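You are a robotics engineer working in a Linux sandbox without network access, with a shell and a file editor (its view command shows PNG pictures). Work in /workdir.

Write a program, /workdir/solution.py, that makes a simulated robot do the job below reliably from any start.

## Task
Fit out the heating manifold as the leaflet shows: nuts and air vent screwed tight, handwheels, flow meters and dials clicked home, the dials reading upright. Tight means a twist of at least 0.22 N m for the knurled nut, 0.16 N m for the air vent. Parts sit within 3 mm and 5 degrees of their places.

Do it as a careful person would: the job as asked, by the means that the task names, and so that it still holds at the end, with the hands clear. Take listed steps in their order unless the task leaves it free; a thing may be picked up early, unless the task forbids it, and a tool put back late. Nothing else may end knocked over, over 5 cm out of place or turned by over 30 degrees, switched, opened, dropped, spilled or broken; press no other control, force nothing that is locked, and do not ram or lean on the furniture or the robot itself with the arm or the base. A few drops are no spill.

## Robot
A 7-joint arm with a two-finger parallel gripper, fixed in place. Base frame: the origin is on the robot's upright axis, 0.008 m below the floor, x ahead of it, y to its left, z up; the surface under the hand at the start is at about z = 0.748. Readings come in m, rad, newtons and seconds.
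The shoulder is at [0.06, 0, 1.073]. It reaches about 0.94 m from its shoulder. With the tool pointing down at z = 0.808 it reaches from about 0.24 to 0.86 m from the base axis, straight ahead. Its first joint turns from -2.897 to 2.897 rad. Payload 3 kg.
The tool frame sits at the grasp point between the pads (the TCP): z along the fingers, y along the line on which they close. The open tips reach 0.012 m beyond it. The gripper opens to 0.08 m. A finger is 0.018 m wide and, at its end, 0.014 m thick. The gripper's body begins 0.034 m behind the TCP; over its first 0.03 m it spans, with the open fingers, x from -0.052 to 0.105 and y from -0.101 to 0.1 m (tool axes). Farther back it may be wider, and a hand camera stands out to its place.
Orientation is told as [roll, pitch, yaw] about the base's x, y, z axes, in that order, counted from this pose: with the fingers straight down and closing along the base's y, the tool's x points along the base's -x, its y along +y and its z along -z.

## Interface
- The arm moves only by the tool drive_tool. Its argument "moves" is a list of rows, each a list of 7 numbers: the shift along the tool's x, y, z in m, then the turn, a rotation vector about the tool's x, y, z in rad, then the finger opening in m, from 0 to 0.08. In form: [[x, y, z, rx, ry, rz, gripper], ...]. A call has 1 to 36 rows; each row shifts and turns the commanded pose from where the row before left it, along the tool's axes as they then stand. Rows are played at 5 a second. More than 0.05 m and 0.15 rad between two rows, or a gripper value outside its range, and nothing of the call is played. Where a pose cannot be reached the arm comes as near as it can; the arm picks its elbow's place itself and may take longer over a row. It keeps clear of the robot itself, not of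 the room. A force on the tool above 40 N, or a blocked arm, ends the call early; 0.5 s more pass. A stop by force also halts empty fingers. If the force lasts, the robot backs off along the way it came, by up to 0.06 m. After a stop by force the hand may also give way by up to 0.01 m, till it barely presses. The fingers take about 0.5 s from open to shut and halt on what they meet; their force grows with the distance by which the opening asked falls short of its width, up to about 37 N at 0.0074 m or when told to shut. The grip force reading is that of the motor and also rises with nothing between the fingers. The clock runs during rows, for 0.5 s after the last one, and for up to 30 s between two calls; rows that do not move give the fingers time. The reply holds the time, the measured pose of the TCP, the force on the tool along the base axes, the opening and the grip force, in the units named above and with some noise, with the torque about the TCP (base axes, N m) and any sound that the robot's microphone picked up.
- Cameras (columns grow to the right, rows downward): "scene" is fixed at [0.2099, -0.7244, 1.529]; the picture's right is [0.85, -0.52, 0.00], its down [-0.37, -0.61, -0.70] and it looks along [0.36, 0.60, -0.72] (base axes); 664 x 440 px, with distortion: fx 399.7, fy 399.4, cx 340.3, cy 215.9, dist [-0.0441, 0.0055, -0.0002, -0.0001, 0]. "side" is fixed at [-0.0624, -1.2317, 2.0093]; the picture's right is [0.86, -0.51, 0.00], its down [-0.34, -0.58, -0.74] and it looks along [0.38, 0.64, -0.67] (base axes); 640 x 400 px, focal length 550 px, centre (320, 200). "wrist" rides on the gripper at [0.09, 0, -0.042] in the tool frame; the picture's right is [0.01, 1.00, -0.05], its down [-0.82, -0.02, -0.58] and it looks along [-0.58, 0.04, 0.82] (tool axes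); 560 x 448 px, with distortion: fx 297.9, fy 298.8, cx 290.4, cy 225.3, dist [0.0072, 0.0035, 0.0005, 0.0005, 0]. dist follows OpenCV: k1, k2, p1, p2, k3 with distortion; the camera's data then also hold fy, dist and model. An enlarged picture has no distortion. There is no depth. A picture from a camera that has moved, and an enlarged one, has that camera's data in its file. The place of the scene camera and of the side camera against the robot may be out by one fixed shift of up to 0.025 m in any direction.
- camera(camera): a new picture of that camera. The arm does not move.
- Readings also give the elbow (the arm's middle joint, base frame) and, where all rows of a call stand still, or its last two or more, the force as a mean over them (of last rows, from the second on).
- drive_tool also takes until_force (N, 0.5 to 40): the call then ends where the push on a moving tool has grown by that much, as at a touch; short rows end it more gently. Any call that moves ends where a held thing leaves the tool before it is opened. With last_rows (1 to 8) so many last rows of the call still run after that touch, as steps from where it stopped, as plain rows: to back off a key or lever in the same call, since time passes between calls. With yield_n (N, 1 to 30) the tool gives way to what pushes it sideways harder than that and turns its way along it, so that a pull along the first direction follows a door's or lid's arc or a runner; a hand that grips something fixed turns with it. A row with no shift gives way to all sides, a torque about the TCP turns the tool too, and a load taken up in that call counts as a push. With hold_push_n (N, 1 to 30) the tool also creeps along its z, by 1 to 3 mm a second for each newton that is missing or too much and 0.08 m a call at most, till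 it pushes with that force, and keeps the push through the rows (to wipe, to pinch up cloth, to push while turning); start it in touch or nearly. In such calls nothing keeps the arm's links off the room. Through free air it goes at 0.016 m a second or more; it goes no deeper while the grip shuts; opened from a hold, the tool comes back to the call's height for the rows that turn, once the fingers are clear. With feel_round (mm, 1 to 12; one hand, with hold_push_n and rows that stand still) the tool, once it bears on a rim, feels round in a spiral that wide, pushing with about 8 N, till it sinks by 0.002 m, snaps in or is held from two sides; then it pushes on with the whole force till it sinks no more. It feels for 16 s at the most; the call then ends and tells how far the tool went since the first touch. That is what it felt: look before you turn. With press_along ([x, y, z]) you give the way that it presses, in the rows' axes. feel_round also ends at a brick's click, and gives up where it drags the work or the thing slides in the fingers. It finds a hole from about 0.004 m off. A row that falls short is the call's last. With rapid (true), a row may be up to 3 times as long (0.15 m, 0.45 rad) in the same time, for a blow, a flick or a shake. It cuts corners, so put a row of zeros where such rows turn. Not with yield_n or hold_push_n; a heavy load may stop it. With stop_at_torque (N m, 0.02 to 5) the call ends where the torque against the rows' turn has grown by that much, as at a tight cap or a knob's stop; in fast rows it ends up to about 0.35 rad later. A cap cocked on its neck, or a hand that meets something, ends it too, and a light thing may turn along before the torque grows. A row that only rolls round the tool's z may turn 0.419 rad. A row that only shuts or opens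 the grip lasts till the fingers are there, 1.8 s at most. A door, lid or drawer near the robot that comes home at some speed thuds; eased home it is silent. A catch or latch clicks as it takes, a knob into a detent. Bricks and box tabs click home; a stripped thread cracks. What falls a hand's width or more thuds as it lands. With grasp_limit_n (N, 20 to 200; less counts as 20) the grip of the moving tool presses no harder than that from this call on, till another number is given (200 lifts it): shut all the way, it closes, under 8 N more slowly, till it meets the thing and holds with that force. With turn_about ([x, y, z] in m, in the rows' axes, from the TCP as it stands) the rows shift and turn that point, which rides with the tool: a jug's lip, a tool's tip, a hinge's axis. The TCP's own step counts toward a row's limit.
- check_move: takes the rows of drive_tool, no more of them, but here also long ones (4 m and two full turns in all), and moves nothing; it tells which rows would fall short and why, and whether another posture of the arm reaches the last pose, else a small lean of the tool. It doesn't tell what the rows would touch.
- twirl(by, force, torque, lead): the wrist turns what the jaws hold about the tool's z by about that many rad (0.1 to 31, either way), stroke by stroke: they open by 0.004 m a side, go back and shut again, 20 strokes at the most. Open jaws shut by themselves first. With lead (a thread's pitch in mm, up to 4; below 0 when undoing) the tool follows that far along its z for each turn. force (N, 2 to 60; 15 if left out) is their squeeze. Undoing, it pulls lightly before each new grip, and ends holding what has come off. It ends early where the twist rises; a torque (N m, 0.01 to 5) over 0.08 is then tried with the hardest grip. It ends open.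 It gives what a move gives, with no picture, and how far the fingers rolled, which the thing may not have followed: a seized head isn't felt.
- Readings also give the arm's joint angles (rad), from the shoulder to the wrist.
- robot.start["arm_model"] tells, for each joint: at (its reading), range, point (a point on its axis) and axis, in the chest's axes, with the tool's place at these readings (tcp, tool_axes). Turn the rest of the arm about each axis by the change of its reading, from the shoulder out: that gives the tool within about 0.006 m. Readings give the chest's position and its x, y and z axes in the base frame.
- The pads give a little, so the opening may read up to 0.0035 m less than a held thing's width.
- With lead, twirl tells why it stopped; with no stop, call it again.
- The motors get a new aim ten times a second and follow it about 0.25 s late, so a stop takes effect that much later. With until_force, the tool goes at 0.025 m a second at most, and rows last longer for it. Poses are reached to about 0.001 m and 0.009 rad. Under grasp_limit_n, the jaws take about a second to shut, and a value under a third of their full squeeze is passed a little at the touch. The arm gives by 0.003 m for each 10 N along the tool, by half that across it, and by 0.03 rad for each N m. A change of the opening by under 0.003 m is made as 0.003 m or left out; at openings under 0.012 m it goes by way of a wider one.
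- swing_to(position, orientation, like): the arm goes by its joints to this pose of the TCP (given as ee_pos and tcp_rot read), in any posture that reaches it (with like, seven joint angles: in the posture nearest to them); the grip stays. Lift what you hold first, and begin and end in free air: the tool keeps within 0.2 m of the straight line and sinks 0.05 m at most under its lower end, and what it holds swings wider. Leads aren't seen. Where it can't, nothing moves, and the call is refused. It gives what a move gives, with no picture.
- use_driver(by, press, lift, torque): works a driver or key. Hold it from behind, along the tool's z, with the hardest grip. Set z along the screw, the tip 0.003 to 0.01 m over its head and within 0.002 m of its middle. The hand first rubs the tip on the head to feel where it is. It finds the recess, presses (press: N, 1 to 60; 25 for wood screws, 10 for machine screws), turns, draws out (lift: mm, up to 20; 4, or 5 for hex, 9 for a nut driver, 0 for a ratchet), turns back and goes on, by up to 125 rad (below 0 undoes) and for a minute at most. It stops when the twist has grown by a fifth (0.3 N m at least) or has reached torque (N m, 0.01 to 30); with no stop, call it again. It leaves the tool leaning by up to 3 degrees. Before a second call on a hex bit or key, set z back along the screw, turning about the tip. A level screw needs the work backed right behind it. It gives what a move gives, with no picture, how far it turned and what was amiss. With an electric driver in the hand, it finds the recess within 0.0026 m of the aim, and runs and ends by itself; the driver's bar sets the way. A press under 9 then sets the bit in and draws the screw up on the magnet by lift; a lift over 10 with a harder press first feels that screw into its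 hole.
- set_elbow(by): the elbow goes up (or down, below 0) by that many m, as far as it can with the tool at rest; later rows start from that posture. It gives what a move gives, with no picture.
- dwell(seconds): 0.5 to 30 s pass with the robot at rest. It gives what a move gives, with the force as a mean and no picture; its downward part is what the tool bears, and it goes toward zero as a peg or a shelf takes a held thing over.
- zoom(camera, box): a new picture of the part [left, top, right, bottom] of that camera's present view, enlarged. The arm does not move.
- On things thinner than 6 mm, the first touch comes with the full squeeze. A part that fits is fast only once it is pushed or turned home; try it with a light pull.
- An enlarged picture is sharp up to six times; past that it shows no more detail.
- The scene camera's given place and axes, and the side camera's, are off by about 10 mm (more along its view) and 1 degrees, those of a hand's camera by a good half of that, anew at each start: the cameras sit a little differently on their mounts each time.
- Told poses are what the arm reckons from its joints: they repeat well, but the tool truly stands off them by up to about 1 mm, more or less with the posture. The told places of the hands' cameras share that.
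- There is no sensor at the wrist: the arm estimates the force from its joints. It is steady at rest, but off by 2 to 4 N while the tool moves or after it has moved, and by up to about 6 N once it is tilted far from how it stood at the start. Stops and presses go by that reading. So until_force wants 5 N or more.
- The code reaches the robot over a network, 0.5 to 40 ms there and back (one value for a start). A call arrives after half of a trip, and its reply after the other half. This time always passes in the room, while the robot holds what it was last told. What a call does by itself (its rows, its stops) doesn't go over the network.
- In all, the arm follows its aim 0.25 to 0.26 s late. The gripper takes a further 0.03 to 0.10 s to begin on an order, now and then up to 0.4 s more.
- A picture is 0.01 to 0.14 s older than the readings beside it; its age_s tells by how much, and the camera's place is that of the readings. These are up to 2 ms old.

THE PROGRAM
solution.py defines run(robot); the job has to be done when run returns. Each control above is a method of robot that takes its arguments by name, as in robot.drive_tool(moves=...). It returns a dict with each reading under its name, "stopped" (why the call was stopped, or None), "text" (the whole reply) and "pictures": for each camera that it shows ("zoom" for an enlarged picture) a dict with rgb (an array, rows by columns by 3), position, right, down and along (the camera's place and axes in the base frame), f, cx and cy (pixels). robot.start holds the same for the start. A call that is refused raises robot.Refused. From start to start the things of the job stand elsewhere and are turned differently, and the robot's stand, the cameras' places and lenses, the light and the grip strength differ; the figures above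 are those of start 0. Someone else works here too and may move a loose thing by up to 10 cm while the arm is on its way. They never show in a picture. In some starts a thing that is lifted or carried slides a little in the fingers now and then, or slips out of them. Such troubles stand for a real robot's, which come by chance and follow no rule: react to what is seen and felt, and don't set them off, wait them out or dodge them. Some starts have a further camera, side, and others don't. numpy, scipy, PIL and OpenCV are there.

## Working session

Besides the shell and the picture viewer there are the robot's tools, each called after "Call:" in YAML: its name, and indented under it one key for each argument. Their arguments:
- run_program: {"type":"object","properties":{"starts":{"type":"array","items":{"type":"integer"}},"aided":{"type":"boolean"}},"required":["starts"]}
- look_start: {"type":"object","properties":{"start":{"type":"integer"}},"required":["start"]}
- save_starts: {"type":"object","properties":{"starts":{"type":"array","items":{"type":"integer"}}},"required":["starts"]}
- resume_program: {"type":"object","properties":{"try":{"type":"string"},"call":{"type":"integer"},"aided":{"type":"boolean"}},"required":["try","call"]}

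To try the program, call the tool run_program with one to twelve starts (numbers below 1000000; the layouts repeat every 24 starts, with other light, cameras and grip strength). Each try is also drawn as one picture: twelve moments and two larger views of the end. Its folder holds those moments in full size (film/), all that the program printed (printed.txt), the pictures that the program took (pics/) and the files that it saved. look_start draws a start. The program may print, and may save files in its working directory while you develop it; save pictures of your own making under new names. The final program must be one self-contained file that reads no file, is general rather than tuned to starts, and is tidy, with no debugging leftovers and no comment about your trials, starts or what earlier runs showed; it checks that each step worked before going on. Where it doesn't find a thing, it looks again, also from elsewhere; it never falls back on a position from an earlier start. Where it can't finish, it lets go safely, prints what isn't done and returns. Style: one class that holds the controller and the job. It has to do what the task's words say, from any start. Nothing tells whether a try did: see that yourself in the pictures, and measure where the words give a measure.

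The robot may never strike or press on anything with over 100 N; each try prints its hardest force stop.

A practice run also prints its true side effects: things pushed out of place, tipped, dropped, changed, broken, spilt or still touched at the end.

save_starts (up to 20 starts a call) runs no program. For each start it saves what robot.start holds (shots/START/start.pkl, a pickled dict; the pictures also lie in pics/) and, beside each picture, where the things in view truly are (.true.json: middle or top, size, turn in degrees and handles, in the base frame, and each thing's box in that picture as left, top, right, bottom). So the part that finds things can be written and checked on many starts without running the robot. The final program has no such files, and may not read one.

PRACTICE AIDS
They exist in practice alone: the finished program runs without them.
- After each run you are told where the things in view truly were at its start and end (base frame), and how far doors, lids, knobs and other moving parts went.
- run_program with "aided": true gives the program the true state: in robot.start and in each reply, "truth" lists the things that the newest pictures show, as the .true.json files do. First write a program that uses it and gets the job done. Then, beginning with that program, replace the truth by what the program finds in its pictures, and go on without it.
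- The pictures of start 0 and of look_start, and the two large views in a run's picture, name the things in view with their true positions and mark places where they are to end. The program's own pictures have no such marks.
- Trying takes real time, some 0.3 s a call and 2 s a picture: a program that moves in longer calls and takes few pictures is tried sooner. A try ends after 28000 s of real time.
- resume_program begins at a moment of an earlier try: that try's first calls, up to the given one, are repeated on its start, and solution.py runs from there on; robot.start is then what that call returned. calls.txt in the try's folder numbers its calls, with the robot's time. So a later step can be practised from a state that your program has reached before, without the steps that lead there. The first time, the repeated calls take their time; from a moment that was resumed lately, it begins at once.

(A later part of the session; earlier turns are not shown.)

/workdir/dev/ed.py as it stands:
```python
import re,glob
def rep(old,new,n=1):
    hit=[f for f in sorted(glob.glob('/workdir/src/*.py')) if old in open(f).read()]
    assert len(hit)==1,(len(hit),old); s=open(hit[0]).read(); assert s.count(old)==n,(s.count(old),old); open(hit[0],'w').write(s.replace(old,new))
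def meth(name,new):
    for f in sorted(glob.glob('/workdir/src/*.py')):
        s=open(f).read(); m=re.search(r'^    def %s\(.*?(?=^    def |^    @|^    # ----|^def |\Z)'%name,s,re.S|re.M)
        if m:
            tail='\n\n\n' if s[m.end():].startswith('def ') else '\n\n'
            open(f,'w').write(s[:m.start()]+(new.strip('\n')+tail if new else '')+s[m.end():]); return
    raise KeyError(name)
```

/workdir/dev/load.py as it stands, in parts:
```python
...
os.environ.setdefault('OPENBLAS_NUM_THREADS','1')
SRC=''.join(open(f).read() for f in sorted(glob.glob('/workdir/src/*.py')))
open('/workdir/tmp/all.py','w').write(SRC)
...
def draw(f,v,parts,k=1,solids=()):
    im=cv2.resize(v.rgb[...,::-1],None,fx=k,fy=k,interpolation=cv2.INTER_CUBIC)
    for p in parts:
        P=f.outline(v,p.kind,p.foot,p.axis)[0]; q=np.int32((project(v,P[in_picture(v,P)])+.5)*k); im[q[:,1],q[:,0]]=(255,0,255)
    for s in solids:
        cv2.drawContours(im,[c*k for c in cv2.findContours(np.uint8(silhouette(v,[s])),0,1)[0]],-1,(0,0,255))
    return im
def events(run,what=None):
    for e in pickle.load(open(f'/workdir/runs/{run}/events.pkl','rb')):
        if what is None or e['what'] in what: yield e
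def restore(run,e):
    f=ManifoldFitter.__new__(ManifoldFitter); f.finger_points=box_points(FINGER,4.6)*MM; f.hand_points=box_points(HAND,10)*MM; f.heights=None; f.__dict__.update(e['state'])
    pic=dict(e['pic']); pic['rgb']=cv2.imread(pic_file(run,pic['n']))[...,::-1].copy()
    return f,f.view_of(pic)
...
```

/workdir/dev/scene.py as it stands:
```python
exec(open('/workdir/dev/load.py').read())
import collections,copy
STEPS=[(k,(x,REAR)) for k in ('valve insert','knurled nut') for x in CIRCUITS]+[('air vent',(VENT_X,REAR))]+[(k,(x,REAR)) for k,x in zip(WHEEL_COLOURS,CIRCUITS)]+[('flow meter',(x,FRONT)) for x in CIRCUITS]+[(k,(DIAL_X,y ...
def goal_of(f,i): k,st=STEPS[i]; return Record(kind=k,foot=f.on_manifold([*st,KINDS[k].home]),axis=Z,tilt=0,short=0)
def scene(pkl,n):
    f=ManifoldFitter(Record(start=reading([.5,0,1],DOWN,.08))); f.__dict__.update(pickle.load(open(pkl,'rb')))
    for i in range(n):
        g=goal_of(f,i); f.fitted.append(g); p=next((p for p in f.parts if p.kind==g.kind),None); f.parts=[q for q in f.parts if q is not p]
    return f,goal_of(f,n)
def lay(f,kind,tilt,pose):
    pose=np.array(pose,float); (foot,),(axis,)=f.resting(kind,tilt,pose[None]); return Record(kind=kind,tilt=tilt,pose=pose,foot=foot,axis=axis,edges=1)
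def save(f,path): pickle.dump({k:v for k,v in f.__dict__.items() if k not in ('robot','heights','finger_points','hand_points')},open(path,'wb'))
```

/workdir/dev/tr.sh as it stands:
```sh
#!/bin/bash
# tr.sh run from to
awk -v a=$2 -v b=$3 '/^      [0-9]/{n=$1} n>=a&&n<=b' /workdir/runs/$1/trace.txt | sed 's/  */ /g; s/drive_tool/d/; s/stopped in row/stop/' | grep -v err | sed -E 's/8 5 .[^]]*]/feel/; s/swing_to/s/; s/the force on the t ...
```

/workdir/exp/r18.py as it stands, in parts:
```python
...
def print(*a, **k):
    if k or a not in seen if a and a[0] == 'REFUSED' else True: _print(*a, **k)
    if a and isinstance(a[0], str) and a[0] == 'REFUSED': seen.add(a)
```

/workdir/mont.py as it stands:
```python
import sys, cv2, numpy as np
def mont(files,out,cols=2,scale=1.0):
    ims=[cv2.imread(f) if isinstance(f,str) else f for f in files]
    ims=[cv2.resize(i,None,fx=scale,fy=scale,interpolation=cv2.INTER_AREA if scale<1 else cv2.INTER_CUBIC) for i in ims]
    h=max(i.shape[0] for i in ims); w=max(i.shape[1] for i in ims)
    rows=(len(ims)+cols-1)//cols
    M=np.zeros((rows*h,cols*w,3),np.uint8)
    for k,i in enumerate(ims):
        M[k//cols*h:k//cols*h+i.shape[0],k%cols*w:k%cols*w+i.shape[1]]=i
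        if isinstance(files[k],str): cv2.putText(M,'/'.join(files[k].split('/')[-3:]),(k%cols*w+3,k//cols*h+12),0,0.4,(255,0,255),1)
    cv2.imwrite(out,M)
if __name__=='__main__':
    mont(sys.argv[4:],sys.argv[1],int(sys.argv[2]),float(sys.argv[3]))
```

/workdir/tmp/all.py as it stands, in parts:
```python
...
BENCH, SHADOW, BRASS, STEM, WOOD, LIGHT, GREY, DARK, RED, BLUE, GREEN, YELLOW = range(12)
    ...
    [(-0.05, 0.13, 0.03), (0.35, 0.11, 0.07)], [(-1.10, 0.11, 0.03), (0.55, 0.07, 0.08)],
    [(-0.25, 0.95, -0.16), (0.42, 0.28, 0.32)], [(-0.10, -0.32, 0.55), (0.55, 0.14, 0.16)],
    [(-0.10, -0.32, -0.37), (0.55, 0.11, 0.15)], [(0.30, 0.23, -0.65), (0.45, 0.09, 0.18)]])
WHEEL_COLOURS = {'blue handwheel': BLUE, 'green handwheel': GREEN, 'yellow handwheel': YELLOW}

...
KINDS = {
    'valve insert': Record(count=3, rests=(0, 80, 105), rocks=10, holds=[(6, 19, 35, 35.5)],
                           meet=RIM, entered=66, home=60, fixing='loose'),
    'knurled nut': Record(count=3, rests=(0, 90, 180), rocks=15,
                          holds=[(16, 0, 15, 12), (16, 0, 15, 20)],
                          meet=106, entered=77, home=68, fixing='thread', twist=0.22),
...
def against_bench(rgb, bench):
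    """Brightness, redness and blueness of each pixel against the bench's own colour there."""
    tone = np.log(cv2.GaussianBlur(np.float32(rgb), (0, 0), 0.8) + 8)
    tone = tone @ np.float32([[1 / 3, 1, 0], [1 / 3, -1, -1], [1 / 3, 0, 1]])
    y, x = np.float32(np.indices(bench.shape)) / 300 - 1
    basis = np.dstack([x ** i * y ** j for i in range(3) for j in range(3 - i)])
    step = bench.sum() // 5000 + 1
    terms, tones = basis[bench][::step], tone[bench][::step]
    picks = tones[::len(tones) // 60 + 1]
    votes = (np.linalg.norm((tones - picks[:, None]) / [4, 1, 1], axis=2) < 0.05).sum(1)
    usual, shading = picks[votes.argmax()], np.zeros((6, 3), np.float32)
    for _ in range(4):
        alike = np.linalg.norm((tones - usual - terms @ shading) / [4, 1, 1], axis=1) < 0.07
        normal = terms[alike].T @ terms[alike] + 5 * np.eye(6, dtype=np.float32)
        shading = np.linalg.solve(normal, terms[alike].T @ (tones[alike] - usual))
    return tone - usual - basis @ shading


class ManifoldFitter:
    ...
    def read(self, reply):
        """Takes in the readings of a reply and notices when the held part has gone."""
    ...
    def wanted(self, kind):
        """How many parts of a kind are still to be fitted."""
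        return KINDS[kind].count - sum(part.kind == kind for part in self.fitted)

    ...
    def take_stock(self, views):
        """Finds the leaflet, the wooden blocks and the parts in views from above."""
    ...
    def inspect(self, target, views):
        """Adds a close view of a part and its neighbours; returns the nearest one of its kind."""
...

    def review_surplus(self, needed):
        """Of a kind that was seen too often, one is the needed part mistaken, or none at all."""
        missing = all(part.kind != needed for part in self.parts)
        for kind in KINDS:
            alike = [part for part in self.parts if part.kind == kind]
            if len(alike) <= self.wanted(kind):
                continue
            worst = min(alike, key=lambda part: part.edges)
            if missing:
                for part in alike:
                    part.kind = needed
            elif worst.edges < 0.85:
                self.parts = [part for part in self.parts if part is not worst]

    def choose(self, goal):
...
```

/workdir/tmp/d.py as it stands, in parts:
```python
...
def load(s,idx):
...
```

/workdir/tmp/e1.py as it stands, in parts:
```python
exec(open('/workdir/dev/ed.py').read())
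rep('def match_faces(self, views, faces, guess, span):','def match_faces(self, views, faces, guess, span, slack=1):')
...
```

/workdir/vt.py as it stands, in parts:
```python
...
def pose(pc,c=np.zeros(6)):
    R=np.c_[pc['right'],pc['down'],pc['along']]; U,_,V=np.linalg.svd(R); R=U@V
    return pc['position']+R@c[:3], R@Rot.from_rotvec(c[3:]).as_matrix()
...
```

```bash
cd /workdir && ls dev | tr '\n' ' '; cat > tmp/q.py <<'E'
exec(open('/workdir/dev/scene.py').read())
D=sum((pickle.load(open(f'tmp/col{i}.pkl','rb')) for i in (0,1)),[])
def med(run,k,m):
    d=[x for x in D if x['run']==run and x['kind']==k and (x['mat']==m).sum()>8]
    return np.median(d[0]['tone'][d[0]['mat']==m],0) if d else np.full(3,np.nan)
runs=sorted({x['run'] for x in D})
T=np.array([[med(r,'air vent',BRASS)[2],med(r,'yellow handwheel',YELLOW)[2],med(r,'green handwheel',GREEN)[1],med(r,'green handwheel',GREEN)[2],med(r,'blue handwheel',BLUE)[2],med(r,'flow meter',RED)[1]] for r in runs]); T=T[~np.isnan(T).any(1)]
print(np.corrcoef(T.T)); print(T[np.argsort(T[:,1])][[0,1,2,3,4,-3,-2,-1]])
ims=[]
for x in sorted((x for x in D if x['kind'] in ('pressure gauge','flow meter')),key=lambda x:x['c'])[:6]:
    print(x['run'],x['kind'],x['tilt'],'%.1f'%x['c'],*('%d%s'%(m,np.median(x['tone'][x['mat']==m],0)) for m in set(x['mat'])))
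    e=next(e for e in events(x['run']) if e['pic']['n']==x['n']); f,v=restore(x['run'],e); ims.append(draw(f,v,[e['state']['target']]))
cv2.imwrite('tmp/a.png',cv2.resize(np.vstack([np.hstack(ims[:3]),np.hstack(ims[3:])]),None,fx=.75,fy=.75,interpolation=cv2.INTER_AREA))
E
python tmp/q.py
```

```text
build.py ed.py load.py scene.py t_126.py t_alt.py t_bad.py t_bezel.py t_block.py t_cal.py t_cal2.py t_close.py t_col.py t_crop.py t_dial.py t_dials.py t_feas.py t_guess.py t_hand.py t_hard.py t_insp.py t_leaf.py t_leaf2.py t_leaf3.py t_mc.py t_meter.py t_nut.py t_open.py t_plan.py t_plan2.py t_prof.py t_rest.py t_slide.py t_spot.py t_spot2.py t_station.py t_stock.py t_strip.py t_survey.py t_swing.py t_vent.py t_why.py t_why2.py tr.sh wrap.py [[ 1.    0.28  0.27  0.27 -0.17  0.09]
 [ 0.28  1.    0.88  0.44 -0.72 -0.19]
 [ 0.27  0.88  1.    0.53 -0.66 -0.18]
 [ 0.27  0.44  0.53  1.    0.08 -0.14]
 [-0.17 -0.72 -0.66  0.08  1.    0.03]
 [ 0.09 -0.19 -0.18 -0.14  0.03  1.  ]]
[[-0.48 -1.24 -0.58 -0.45  0.91  1.33]
 [-0.38 -1.23 -0.48 -0.41  0.79  1.43]
 [-0.54 -1.13 -0.51 -0.51  0.77  1.06]
 [-0.46 -1.07 -0.45 -0.56  0.69  1.17]
 [-0.47 -1.04 -0.47 -0.4   0.78  1.06]
 [-0.42 -0.5  -0.27 -0.37  0.52  0.98]
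 [-0.41 -0.49 -0.27 -0.4   0.41  1.1 ]
 [-0.39 -0.48 -0.29 -0.28  0.6   1.25]]
065_start86 pressure gauge 0 -1.1 5[2.04 0.16 0.19] 7[1.44 0.15 0.13]
065_start86 pressure gauge 0 0.6 5[1.62 0.14 0.14] 7[-0.24  0.05  0.06]
044_start38 flow meter 99 0.9 8[-0.31  1.29  0.36] 3[-0.21  0.33 -0.34] 6[-0.21  0.31  0.14]
044_start47 flow meter 99 1.1 8[-0.03  1.14  0.41] 3[-0.16  0.3  -0.16] 6[0.04 0.2  0.18]
024_start53 flow meter 99 1.2 8[-0.05  1.33  0.26] 3[-0.15  0.33 -0.23] 6[-0.03  0.22  0.15]
022_start32 flow meter 99 1.3 8[-0.16  1.4   0.42] 3[-0.16  0.29 -0.29] 6[0.04 0.19 0.09]
```

View /workdir/tmp/a.png

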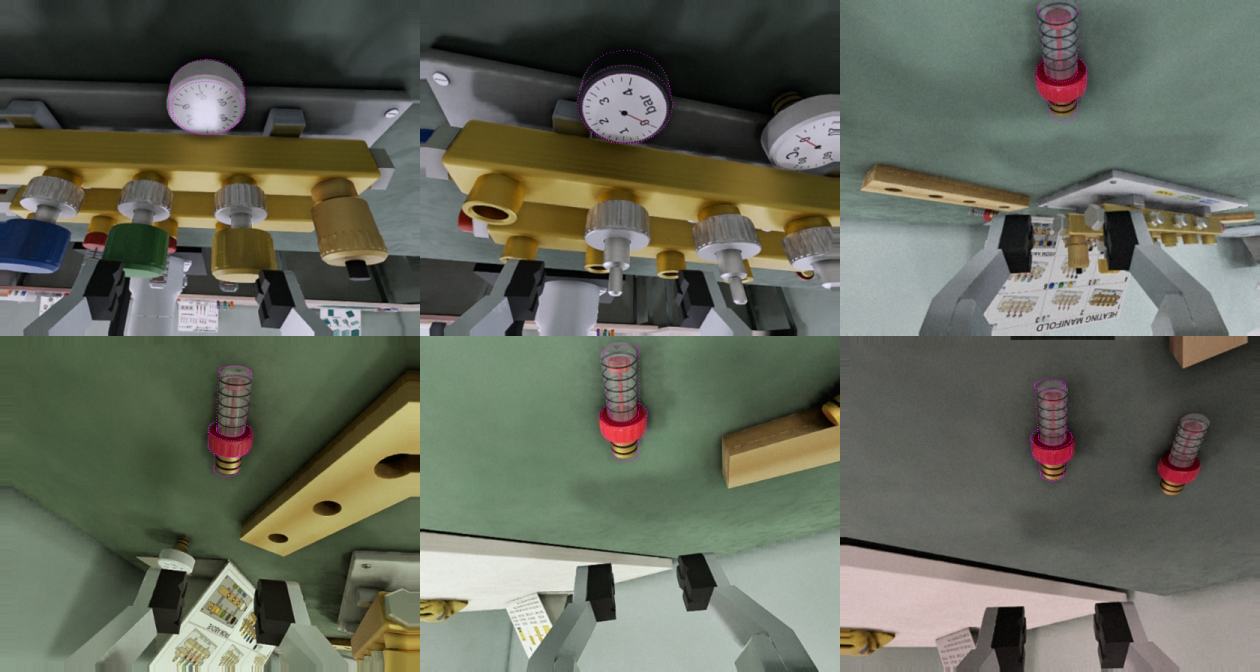

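```bash
cd /workdir && cat dev/t_stock.py dev/t_insp.py | cut -c1-260; ls -d runs/0*/state0.pkl | cut -c6-8 | uniq -c | tr '\n' ' '
```

```text
exec(open('/workdir/dev/load.py').read())
# t_stock run[:call] ... : replays surveys and compares with the truth
L=[]
for a in sys.argv[1:]:
    run,*n=a.split(':'); EE=list(events(run,['survey']))
    K=5 if int(run[:3])<16 else 6
    for i in range(0,len(EE)-K+1,K):
        E=EE[i:i+K]; N=E[-1]['pic']['n']
        if n and str(N) not in n: continue
        R=[restore(run,e) for e in E]; f=R[-1][0]; V=[r[1] for r in R]; t0=time.time(); f.take_stock(V); out=[]
        T={tuple(t['centre']):kind_of(t) for e in E for t in e['truth'] or [] if kind_of(t) in KINDS and t['centre'][2]<f.origin[2]+.06}
        for p in f.parts:
            mid=p.foot+p.axis*PROFILES[p.kind][-1][1]/2*f.scale; c=[c for c in T if T[c]==p.kind and np.linalg.norm(c-mid)<.008]
            if c: T.pop(c[0])
            if not c and E[0]["truth"] or p.edges<.8: out.append(f"{'' if c else 'FALSE '}{p.kind[:3]}{p.tilt}{np.int32((p.foot-f.origin)@f.frame/MM)[:2]} {p.evidence:.0f} c{p.colours:.1f} e{p.edges:.2f};")
        B=[t['centre'] for e in E for t in e['truth'] or [] if 'block' in t['name'] or 'rack' in t['name']]
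        print(run,N,'%.0fs'%(time.time()-t0),len(f.blocks),*out,*[f'MISS {k}{np.int32((c-f.origin)@f.frame/MM)}' for c,k in T.items()],flush=True)
        if n: L+=[draw(f,v,f.parts,1,f.blocks+f.fixtures[-1:]) for v in (V if len(sys.argv)==2 else (V[1],V[0],V[-1]))]
if L: mont(L,'tmp/a.png',3,1)
exec(open('/workdir/dev/load.py').read())
L=[]
for a in sys.argv[1:]:
    run,*ns=a.split(':')
    for e in events(run,['inspect']):
        if str(e['pic']['n']) not in ns: continue
        f,v=restore(run,e); t=f.target; idf=f.identify; got=[]; f.read_dial=lambda *a:X; f.look=lambda:v
        def spy(*a):
            p=idf(*a); got.append(p)
            if p and np.linalg.norm(p.foot-t.foot)<.06: print('  ',p.kind,p.tilt,np.int32((p.pose-t.pose)*[1000,1000,57]),'%.0f c%.1f e%.2f'%(p.evidence,p.colours,p.edges),f.credible(p),in_picture(v,f.body(p)).mean())
            return p
        f.identify=spy; print(run,e['pic']['n'],t.kind,t.tilt)
        try: f.inspect(t,[])
        except RuntimeError as x: pass
        L.append(draw(f,v,f.parts,1,f.blocks))
mont(L,'tmp/a.png',3,1)
      2 010       6 011       6 015       6 016       5 017       8 018       3 021      12 022      12 024       6 027       6 030       2 042      12 044      12 050      12 054      12 065 
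```

```bash
cd /workdir && sed -i "s#glob.glob('/workdir/src/\*.py')#glob.glob(os.environ.get('SRC','/workdir/src')+'/*.py')#" dev/load.py && cat > tmp/e.py <<'E'
exec(open('dev/ed.py').read())
rep("""    [(-0.25, 0.95, -0.16), (0.42, 0.28, 0.32)], [(-0.10, -0.32, 0.55), (0.55, 0.14, 0.16)],
    [(-0.10, -0.32, -0.37), (0.55, 0.11, 0.15)], [(0.30, 0.23, -0.65), (0.45, 0.09, 0.18)]])""",
"""    [(-0.22, 1.02, -0.03), (0.40, 0.29, 0.34)], [(-0.08, -0.39, 0.61), (0.50, 0.16, 0.17)],
    [(-0.03, -0.37, -0.40), (0.50, 0.12, 0.15)], [(0.33, 0.19, -0.79), (0.42, 0.09, 0.24)]])""")
rep("""    return tone - usual - basis @ shading
""","""    return np.minimum(tone - usual - basis @ shading, np.float32([GLARE, np.inf, np.inf]))
""")
rep("""WHEEL_COLOURS = {""","""GLARE = 1.0             # all that is brighter than this counts as white
WHEEL_COLOURS = {""")
meth('review_surplus','''
    def review_surplus(self, needed):
        """Of a kind that was seen too often, one is the needed part mistaken, or none at all."""
        missing = all(part.kind != needed for part in self.parts)
        for kind in KINDS:
            alike = [part for part in self.parts if part.kind == kind]
            surplus = sorted(alike, key=lambda part: -part.edges)[self.wanted(kind):]
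            if surplus and missing:
                for part in alike:
                    part.kind = needed
            elif surplus and surplus[-1].edges < 0.85:
                faint = [id(part) for part in surplus if part.edges < 0.85]
                self.parts = [part for part in self.parts if id(part) not in faint]
''')
rep("            elif surplus and surplus[-1].edges < 0.85:\n","            else:\n")
E
python tmp/e.py; cat > dev/t_reg.py <<'E'
exec(open('/workdir/dev/scene.py').read())
# t_reg out.pkl : replays all surveys and the first close look of each kind
cv2.setNumThreads(1)
runs=[r.split('/')[1] for r in sorted(glob.glob('runs/0*/state0.pkl')) if int(r[5:8])>=22 and r[5:8] not in ('030','042')][::-1]
out={}
brief=lambda p:(p.kind,p.tilt,p.pose.copy(),getattr(p,'colours',0),p.edges)
for run in runs:
    EE=list(events(run,['survey']))
    for i in list(range(0,len(EE)-5,6))[:7 if run.endswith('87') else 2]:
        E=EE[i:i+6]; R=[restore(run,e) for e in E]; f=R[-1][0]; f.take_stock([r[1] for r in R])
        out[run,'s',E[-1]['pic']['n']]=dict(parts=[brief(p) for p in f.parts],blocks=len(f.blocks),odd={k:n for k in KINDS if (n:=sum(p.kind==k for p in f.parts)-f.wanted(k))})
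    for e in events(run,['inspect']):
        f,v=restore(run,e); t=f.target; f.read_dial=lambda *a:0; f.look=lambda:v
        try: p=brief(f.inspect(t,[]))
        except RuntimeError: p=None
        out[run,'i',e['pic']['n']]=dict(target=brief(t),got=p)
    pickle.dump(out,open(sys.argv[1],'wb'))
E
(SRC=/workdir/tmp/src_v9 nohup python dev/t_reg.py tmp/reg_old.pkl > tmp/reg_old.log 2>&1 &) ; (nohup python dev/t_reg.py tmp/reg_new.pkl > tmp/reg_new.log 2>&1 &); dev/tr.sh 065_start87 481 506 170 | grep -v camera
```

```text
 481 1482.9 d 13 [ 0. 0. 64.6 0. 0. 0. ] 10 > [754. 297. 778.] F [2.9, -0.3, 0.7] Mz 0.06 o 0.0546 0.1 
 482 1484.5 d 2 [0. 0. 0. 0. 0. 0.] > [753.9 297. 778. ] F [2.9, -0.3, 0.6] Mz 0.06 o 0.0392 43.7 
 483 1486.8 d 9 [ 0.4 0.1 -163.6 0. 0. 0. ] > [753.6 297. 941.3] F [1.6, -1.0, -2.2] Mz -0.07 o 0.0389 43.2 
 484 1493.7 s [0.88, 0.43, -0.73, 1.96, 0.37, 0.88, 1.75] 0.02 > [655.5 125. 941.1] F [1.1, -0.5, -1.4] Mz 0.12 o 0.0387 42.0 
 485 1495.4 d 6 [ 0. 0. 74.1 0. 0. 0. ] > [655.7 124.9 867. ] F [1.3, -2.1, -0.6] Mz 0.06 o 0.0387 41.5 
 486 1496.7 d 4 [ 0. 0. 11.1 0. 0. 0. ] > [655.7 125.2 856.6] F [1.1, -0.8, 0.3] Mz -0.03 o 0.0387 41.6 
 487 1498.6 d 10 [ 0. 0. 23.1 0. 0. 0. ] 7 > [655.5 125.1 844.4] F [0.7, -2.5, 0.8] Mz -0.01 o 0.0387 41.1 stop 7: touch
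 foot [-121.5 39.6 71.9] True
 488 1503.7 d 5 [0. 0. 0. 0. 0. 0.] feel > [654.6 124.2 844.9] F [1.0, -1.4, 2.2] Mz 0.04 o 0.0387 41.4 stop 5: it sank and bears again, or is held from t {'the tool went
 489 1509.9 d 5 [0. 0. 0. 0. 0. 0.] feel > [655.3 125.7 844.7] F [1.0, -1.6, -0.7] Mz 0.07 o 0.0387 41.8 stop 5: it sank and bears again, or is held from t {'the tool wen
 490 1519.6 d 5 [0. 0. 0. 0. 0. 0.] feel > [655.8 124.5 844.8] F [0.9, -1.7, 1.5] Mz -0.15 o 0.0387 41.3 stop 5: it sank and bears again, or is held from t {'the tool wen
 491 1520.9 d 4 [ -0.5 0.1 -11.6 0. 0. 0. ] > [656.5 124.5 855.8] F [1.6, -1.2, -2.4] Mz -0.05 o 0.0387 42.1 
 492 1522.0 d 3 [-2.4 -0.2 0. -2. -7. -4.3] > [655.6 122. 857. ] F [-0.1, 1.9, -0.2] Mz 0.03 o 0.0387 41.9 
 493 1523.1 d 3 [0. 0. 0. 0. 0. 0.] > [655.6 122. 857. ] F [-0.1, 2.0, 0.0] Mz 0.02 o 0.0387 41.8 
 494 1524.2 d 3 [0. 0. 0. 0. 0. 0.] > [655.6 122. 857. ] F [-0.2, 1.9, 0.0] Mz 0.01 o 0.0387 41.3 
 495 1526.0 d 10 [ 0. 0. 23.1 0. 0. 0. ] 7 > [655.4 122.2 846.2] F [0.8, -0.2, 1.3] Mz 0.08 o 0.0387 41.3 stop 6: touch
 foot [-118.5 39.1 73.9] True
 496 1532.7 d 5 [0. 0. 0. 0. 0. 0.] feel > [654.5 124.5 844.8] F [1.8, -1.3, 0.8] Mz 0.13 o 0.0387 41.9 stop 5: it sank and bears again, or is held from t {'the tool went
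 497 1542.3 d 5 [0. 0. 0. 0. 0. 0.] feel > [655. 123.4 845.3] F [-0.1, -1.5, 1.1] Mz 0.05 o 0.0387 41.7 stop 5: it sank and bears again, or is held from t {'the tool went
 498 1548.9 d 5 [0. 0. 0. 0. 0. 0.] feel > [654.5 124.7 844.8] F [2.0, -0.7, -0.1] Mz 0.02 o 0.0387 41.7 stop 5: it sank and bears again, or is held from t {'the tool wen
 499 1550.2 d 4 [ -0.1 -0.4 -11.2 0. 0. 0. ] > [654.1 124.8 855.6] F [0.6, -1.7, -1.6] Mz -0.11 o 0.0387 41.8 
 500 1551.3 d 3 [ 3.7 1.1 0. 19. 1.9 6.7] > [655.9 126.8 856.5] F [-0.4, -4.8, 0.5] Mz -0.1 o 0.0387 41.6 
 501 1552.4 d 3 [ 1.2 -0.3 0. 0. 0. 0. ] > [656. 127.1 856.5] F [-1.1, -6.7, 1.5] Mz -0.13 o 0.0387 41.6 
 502 1553.5 d 3 [0. 0. 0. 0. 0. 0.] > [656. 127.2 856.6] F [-1.1, -6.7, 1.5] Mz -0.12 o 0.0387 41.6 
 503 1554.7 d 10 [ 0. 0. 23.1 0. 0. 0. ] 7 > [655.9 129.2 857.2] F [2.1, -1.5, -0.2] Mz -0.1 o 0.0387 41.6 stop 3: touch
 foot [-125.8 40.4 85.8] True
 504 1564.5 d 5 [0. 0. 0. 0. 0. 0.] feel > [654.3 124.1 844.9] F [2.2, -0.7, 3.3] Mz 0.08 o 0.0387 41.8 stop 5: it sank and bears again, or is held from t {'the tool went
 505 1565.9 d 4 [ 0.1 0.1 -11.1 0. 0. 0. ] > [654.5 123.6 855.4] F [0.1, 0.1, -1.9] Mz -0.05 o 0.0387 41.6 
 feels 7 [-120.3 38.9 83.8]
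 TROUBLE the pressure gauge did not go onto its seat [-120.5 38.6 118.3]
 506 1567.6 d 6 [ 0.6 1.2 -85.1 0. 0. 0. ] > [654.8 123.1 941.3] F [1.1, -1.8, -2.2] Mz -0.07 o 0.0387 41.3 
```

```bash
cd /workdir && for r in 84 91 92 93 95; do grep -E "^   (plan|TROUBLE)|o 0.0 " runs/065_start$r/trace.txt | grep -B2 -A1 "did not close" | sed -E 's/  */ /g; s/drive_tool.*Mz//' | cut -c1-70 | tr '\n' '|'; echo; done; sleep 540; cat tmp/reg_*.log; python -c "
import pickle
for n in 'old','new': d=pickle.load(open(f'/workdir/tmp/reg_{n}.pkl','rb')); print(len({k[0] for k in d}))"
```

```text
 plan air vent [ 271.9 -141.4 16. ] room 5 pitch 20 level 40 to (0, 0)| 150 531.4  -0.04 o 0.0 18.3 | TROUBLE the fingers did not close on the air vent [ 310. -128.8 17.3]| plan air vent [251.2 -50.5 16. ] room 4 pitch 17 level 40 to (0, 5)|
 plan knurled nut [ 208.1 -154.5 0. ] room 5 pitch 0 level 12 to seat| 128 353.0  0.08 o 0.0 27.3 | TROUBLE the fingers did not close on the knurled nut [ 208.1 -153.9 1| plan knurled nut [ 145.8 -150.8 0. ] room 5 pitch 0 level 12 to seat|
 plan blue handwheel [361.2 240. 0. ] room 5 pitch 15 level 12 to (0, | 209 786.8  0.02 o 0.0 21.6 | TROUBLE the fingers did not close on the blue handwheel [361.4 239.9 | plan blue handwheel [462.1 251.1 0. ] room 5 pitch 30 level 12 to (0,|
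 plan knurled nut [-438. -28.1 0. ] room 5 pitch 0 level 12 to seat| 126 285.6  -0.05 o 0.0 24.5 | TROUBLE the fingers did not close on the knurled nut [-438.2 -27.7 13| plan flow meter [ 59.3 125.6 16. ] room 3 pitch 2 level 27.2220443855|
 plan knurled nut [ 471.8 -142.4 0. ] room 5 pitch 0 level 12 to seat| 198 601.9  0.09 o 0.0 24.8 | TROUBLE the fingers did not close on the knurled nut [ 471.7 -142.1 1| plan knurled nut [452.6 -74.5 0. ] room 5 pitch 0 level 12 to seat|
4
4
```

```bash
cd /workdir && cat > dev/t_reg_cmp.py <<'E'
import pickle,numpy as np,collections
A,B=(pickle.load(open(f'/workdir/tmp/reg_{n}.pkl','rb')) for n in ('old','new'))
K=[k for k in A if k in B]; print(len({k[0] for k in K}),'runs',collections.Counter(k[1] for k in K))
sh=lambda d:{k[:3]:n for k,n in d['odd'].items()}
for k in K:
    a,b=A[k],B[k]
    if k[1]=='s':
        ta,tb=(collections.Counter(p[0][:3]+str(p[1]) for p in x['parts']) for x in (a,b))
        if ta!=tb or a['blocks']!=b['blocks'] or any(n<0 for n in b['odd'].values()): print(k,a['blocks'],sh(a),'->',b['blocks'],sh(b),list(ta-tb),list(tb-ta))
    elif (a['got'] and a['got'][:2])!=(b['got'] and b['got'][:2]) or a['got'] and np.linalg.norm((a['got'][2]-b['got'][2])[:2])>.002:
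        print(k,a['target'][:2],*[x['got'] and '%d %s c%.1f e%.2f'%(x['got'][1],np.round(x['got'][2],3),*x['got'][3:]) for x in (a,b)])
for kind in sorted({A[k]['target'][0] for k in K if k[1]=='i'}):
    print(kind,*[np.round(np.percentile([D[k]['got'][3] for k in K if k[1]=='i' and D[k]['got'] and D[k]['got'][0]==kind],[0,5,50]),1) for D in (A,B)])
E
while pgrep -f dev/t_reg.py\ tmp >/dev/null; do sleep 20; done
```

```text
Still running in the background as job /tmp/bash_jobs.1000/5e7bfb9aa322 (pid 15925).
```

```bash
cd /workdir && tail -3 tmp/reg_*.log && python dev/t_reg_cmp.py 2>&1 | tail -60; pgrep -af t_reg.py
```

```text
(no output)
```

```bash
cd /workdir && for f in tmp/reg_*.log; do echo $f; tail -n 3 $f; done; python dev/t_reg_cmp.py 2>&1 | tail -n 60; cat dev/t_reg.py; cat dev/t_reg_cmp.py; diff -r tmp/src_v9 src
```

```text
tmp/reg_new.log
tmp/reg_old.log
18 runs Counter({'i': 419, 's': 35})
('065_start87', 's', 46) 2 {'yel': -1} -> 2 {} [] ['yel0']
('065_start87', 'i', 272) ('yellow handwheel', 0) None 0 [ 0.62  -0.305  0.   ] c3.2 e1.14
('065_start87', 'i', 297) ('yellow handwheel', 0) None 0 [ 0.62  -0.305  0.   ] c3.1 e1.15
('065_start87', 'i', 321) ('yellow handwheel', 0) None 0 [ 0.62  -0.305  0.   ] c2.0 e1.14
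('065_start86', 'i', 210) ('pressure gauge', 0) None 0 [ 0.678 -0.051  0.   ] c1.4 e1.11
('054_start155', 's', 44) 2 {'the': 1} -> 2 {} ['the90'] []
('054_start150', 's', 193) 2 {'air': -1} -> 2 {'air': -1} [] []
air vent [2.6 3.  4.3] [2.6 3.  4.3]
blue handwheel [2.2 2.8 4.2] [3.1 3.5 4.1]
flow meter [1.2 2.  3.1] [1.2 1.9 3.2]
green handwheel [1.3 3.4 4.5] [2.3 3.8 4.5]
knurled nut [0.6 3.7 5.1] [0.6 3.7 5.1]
pressure gauge [3.1 3.8 5. ] [1.4 3.7 5. ]
thermometer [2.8 5.  6.2] [2.8 5.1 6.2]
valve insert [2.8 3.2 4. ] [2.8 3.2 4. ]
yellow handwheel [1.7 2.1 4.7] [2.  2.6 4.4]
exec(open('/workdir/dev/scene.py').read())
# t_reg out.pkl : replays all surveys and the first close look of each kind
cv2.setNumThreads(1)
runs=[r.split('/')[1] for r in sorted(glob.glob('runs/0*/state0.pkl')) if int(r[5:8])>=22 and r[5:8] not in ('030','042')][::-1]
out={}
brief=lambda p:(p.kind,p.tilt,p.pose.copy(),getattr(p,'colours',0),p.edges)
for run in runs:
    EE=list(events(run,['survey']))
    for i in list(range(0,len(EE)-5,6))[:7 if run.endswith('87') else 2]:
        E=EE[i:i+6]; R=[restore(run,e) for e in E]; f=R[-1][0]; f.take_stock([r[1] for r in R])
        out[run,'s',E[-1]['pic']['n']]=dict(parts=[brief(p) for p in f.parts],blocks=len(f.blocks),odd={k:n for k in KINDS if (n:=sum(p.kind==k for p in f.parts)-f.wanted(k))})
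    for e in events(run,['inspect']):
        f,v=restore(run,e); t=f.target; f.read_dial=lambda *a:0; f.look=lambda:v
        try: p=brief(f.inspect(t,[]))
        except RuntimeError: p=None
        out[run,'i',e['pic']['n']]=dict(target=brief(t),got=p)
    pickle.dump(out,open(sys.argv[1],'wb'))
import pickle,numpy as np,collections
A,B=(pickle.load(open(f'/workdir/tmp/reg_{n}.pkl','rb')) for n in ('old','new'))
K=[k for k in A if k in B]; print(len({k[0] for k in K}),'runs',collections.Counter(k[1] for k in K))
sh=lambda d:{k[:3]:n for k,n in d['odd'].items()}
for k in K:
    a,b=A[k],B[k]
    if k[1]=='s':
        ta,tb=(collections.Counter(p[0][:3]+str(p[1]) for p in x['parts']) for x in (a,b))
        if ta!=tb or a['blocks']!=b['blocks'] or any(n<0 for n in b['odd'].values()): print(k,a['blocks'],sh(a),'->',b['blocks'],sh(b),list(ta-tb),list(tb-ta))
    elif (a['got'] and a['got'][:2])!=(b['got'] and b['got'][:2]) or a['got'] and np.linalg.norm((a['got'][2]-b['got'][2])[:2])>.002:
        print(k,a['target'][:2],*[x['got'] and '%d %s c%.1f e%.2f'%(x['got'][1],np.round(x['got'][2],3),*x['got'][3:]) for x in (a,b)])
for kind in sorted({A[k]['target'][0] for k in K if k[1]=='i'}):
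    print(kind,*[np.round(np.percentile([D[k]['got'][3] for k in K if k[1]=='i' and D[k]['got'] and D[k]['got'][0]==kind],[0,5,50]),1) for D in (A,B)])
diff -r tmp/src_v9/a_head.py src/a_head.py
59,60c59,61
<     [(-0.25, 0.95, -0.16), (0.42, 0.28, 0.32)], [(-0.10, -0.32, 0.55), (0.55, 0.14, 0.16)],
<     [(-0.10, -0.32, -0.37), (0.55, 0.11, 0.15)], [(0.30, 0.23, -0.65), (0.45, 0.09, 0.18)]])
---
>     [(-0.22, 1.02, -0.03), (0.40, 0.29, 0.34)], [(-0.08, -0.39, 0.61), (0.50, 0.16, 0.17)],
>     [(-0.03, -0.37, -0.40), (0.50, 0.12, 0.15)], [(0.33, 0.19, -0.79), (0.42, 0.09, 0.24)]])
> GLARE = 1.0             # all that is brighter than this counts as white
361c362
<     return tone - usual - basis @ shading
---
>     return np.minimum(tone - usual - basis @ shading, np.float32([GLARE, np.inf, np.inf]))
diff -r tmp/src_v9/d_plan.py src/d_plan.py
254,257c254,255
<             if len(alike) <= self.wanted(kind):
<                 continue
<             worst = min(alike, key=lambda part: part.edges)
<             if missing:
---
>             surplus = sorted(alike, key=lambda part: -part.edges)[self.wanted(kind):]
>             if surplus and missing:
260,261c258,260
<             elif worst.edges < 0.85:
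<                 self.parts = [part for part in self.parts if part is not worst]
---
>             else:
>                 faint = [id(part) for part in surplus if part.edges < 0.85]
>                 self.parts = [part for part in self.parts if id(part) not in faint]
```

```bash
cd /workdir && ls runs/065_start86 | head -20; grep -n -i "gauge" runs/065_start86/printed.txt | cut -c1-200 | head -30; cat dev/load.py
```

```text
calls.txt
end.pkl
events.pkl
film
film.png
pics
printed.txt
solution.py
state0.pkl
state1.pkl
state10.pkl
state11.pkl
state12.pkl
state13.pkl
state14.pkl
state2.pkl
state3.pkl
state4.pkl
state5.pkl
state6.pkl
1:trouble 210 the pressure gauge is not where it was thought to be
import glob,sys,pickle,time,os
sys.path[:0]=['/workdir']
os.environ.setdefault('OPENBLAS_NUM_THREADS','1')
SRC=''.join(open(f).read() for f in sorted(glob.glob(os.environ.get('SRC','/workdir/src')+'/*.py')))
open('/workdir/tmp/all.py','w').write(SRC)
exec(compile(SRC,'/workdir/tmp/all.py','exec'))
from mont import mont
np.set_printoptions(precision=2,suppress=True,linewidth=200)
def kind_of(t): return {'dial thermometer':'thermometer'}.get(t['name'],t['name'])
def reading(p,R,o,q=None): return {'ee_pos':p,'tcp_rot':Rotation.from_matrix(R@DOWN).as_euler('xyz'),'opening':o,'joint angles':q if q is not None else np.zeros(7),'stopped':None,'pictures':{'wrist':{'position':p+R@[.087,0,-.043],'along':R@[-.58,0,.82]}}}
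def draw(f,v,parts,k=1,solids=()):
    im=cv2.resize(v.rgb[...,::-1],None,fx=k,fy=k,interpolation=cv2.INTER_CUBIC)
    for p in parts:
        P=f.outline(v,p.kind,p.foot,p.axis)[0]; q=np.int32((project(v,P[in_picture(v,P)])+.5)*k); im[q[:,1],q[:,0]]=(255,0,255)
    for s in solids:
        cv2.drawContours(im,[c*k for c in cv2.findContours(np.uint8(silhouette(v,[s])),0,1)[0]],-1,(0,0,255))
    return im
def events(run,what=None):
    for e in pickle.load(open(f'/workdir/runs/{run}/events.pkl','rb')):
        if what is None or e['what'] in what: yield e
def restore(run,e):
    f=ManifoldFitter.__new__(ManifoldFitter); f.finger_points=box_points(FINGER,4.6)*MM; f.hand_points=box_points(HAND,10)*MM; f.heights=None; f.__dict__.update(e['state'])
    pic=dict(e['pic']); pic['rgb']=cv2.imread(pic_file(run,pic['n']))[...,::-1].copy()
    return f,f.view_of(pic)
def pic_file(run,n):
    N=[int(l.split()[0]) for l in open(f'/workdir/runs/{run}/trace.txt') if l.startswith('      ') and l.split()[0].isdigit() and l.split()[2] in ('camera','zoom')]
    F=sorted(glob.glob(f'/workdir/runs/{run}/pics/*.png'),key=lambda f:int(os.path.basename(f).split('_')[0]))
    return F[len(F)-len(N)+N.index(n)]
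```

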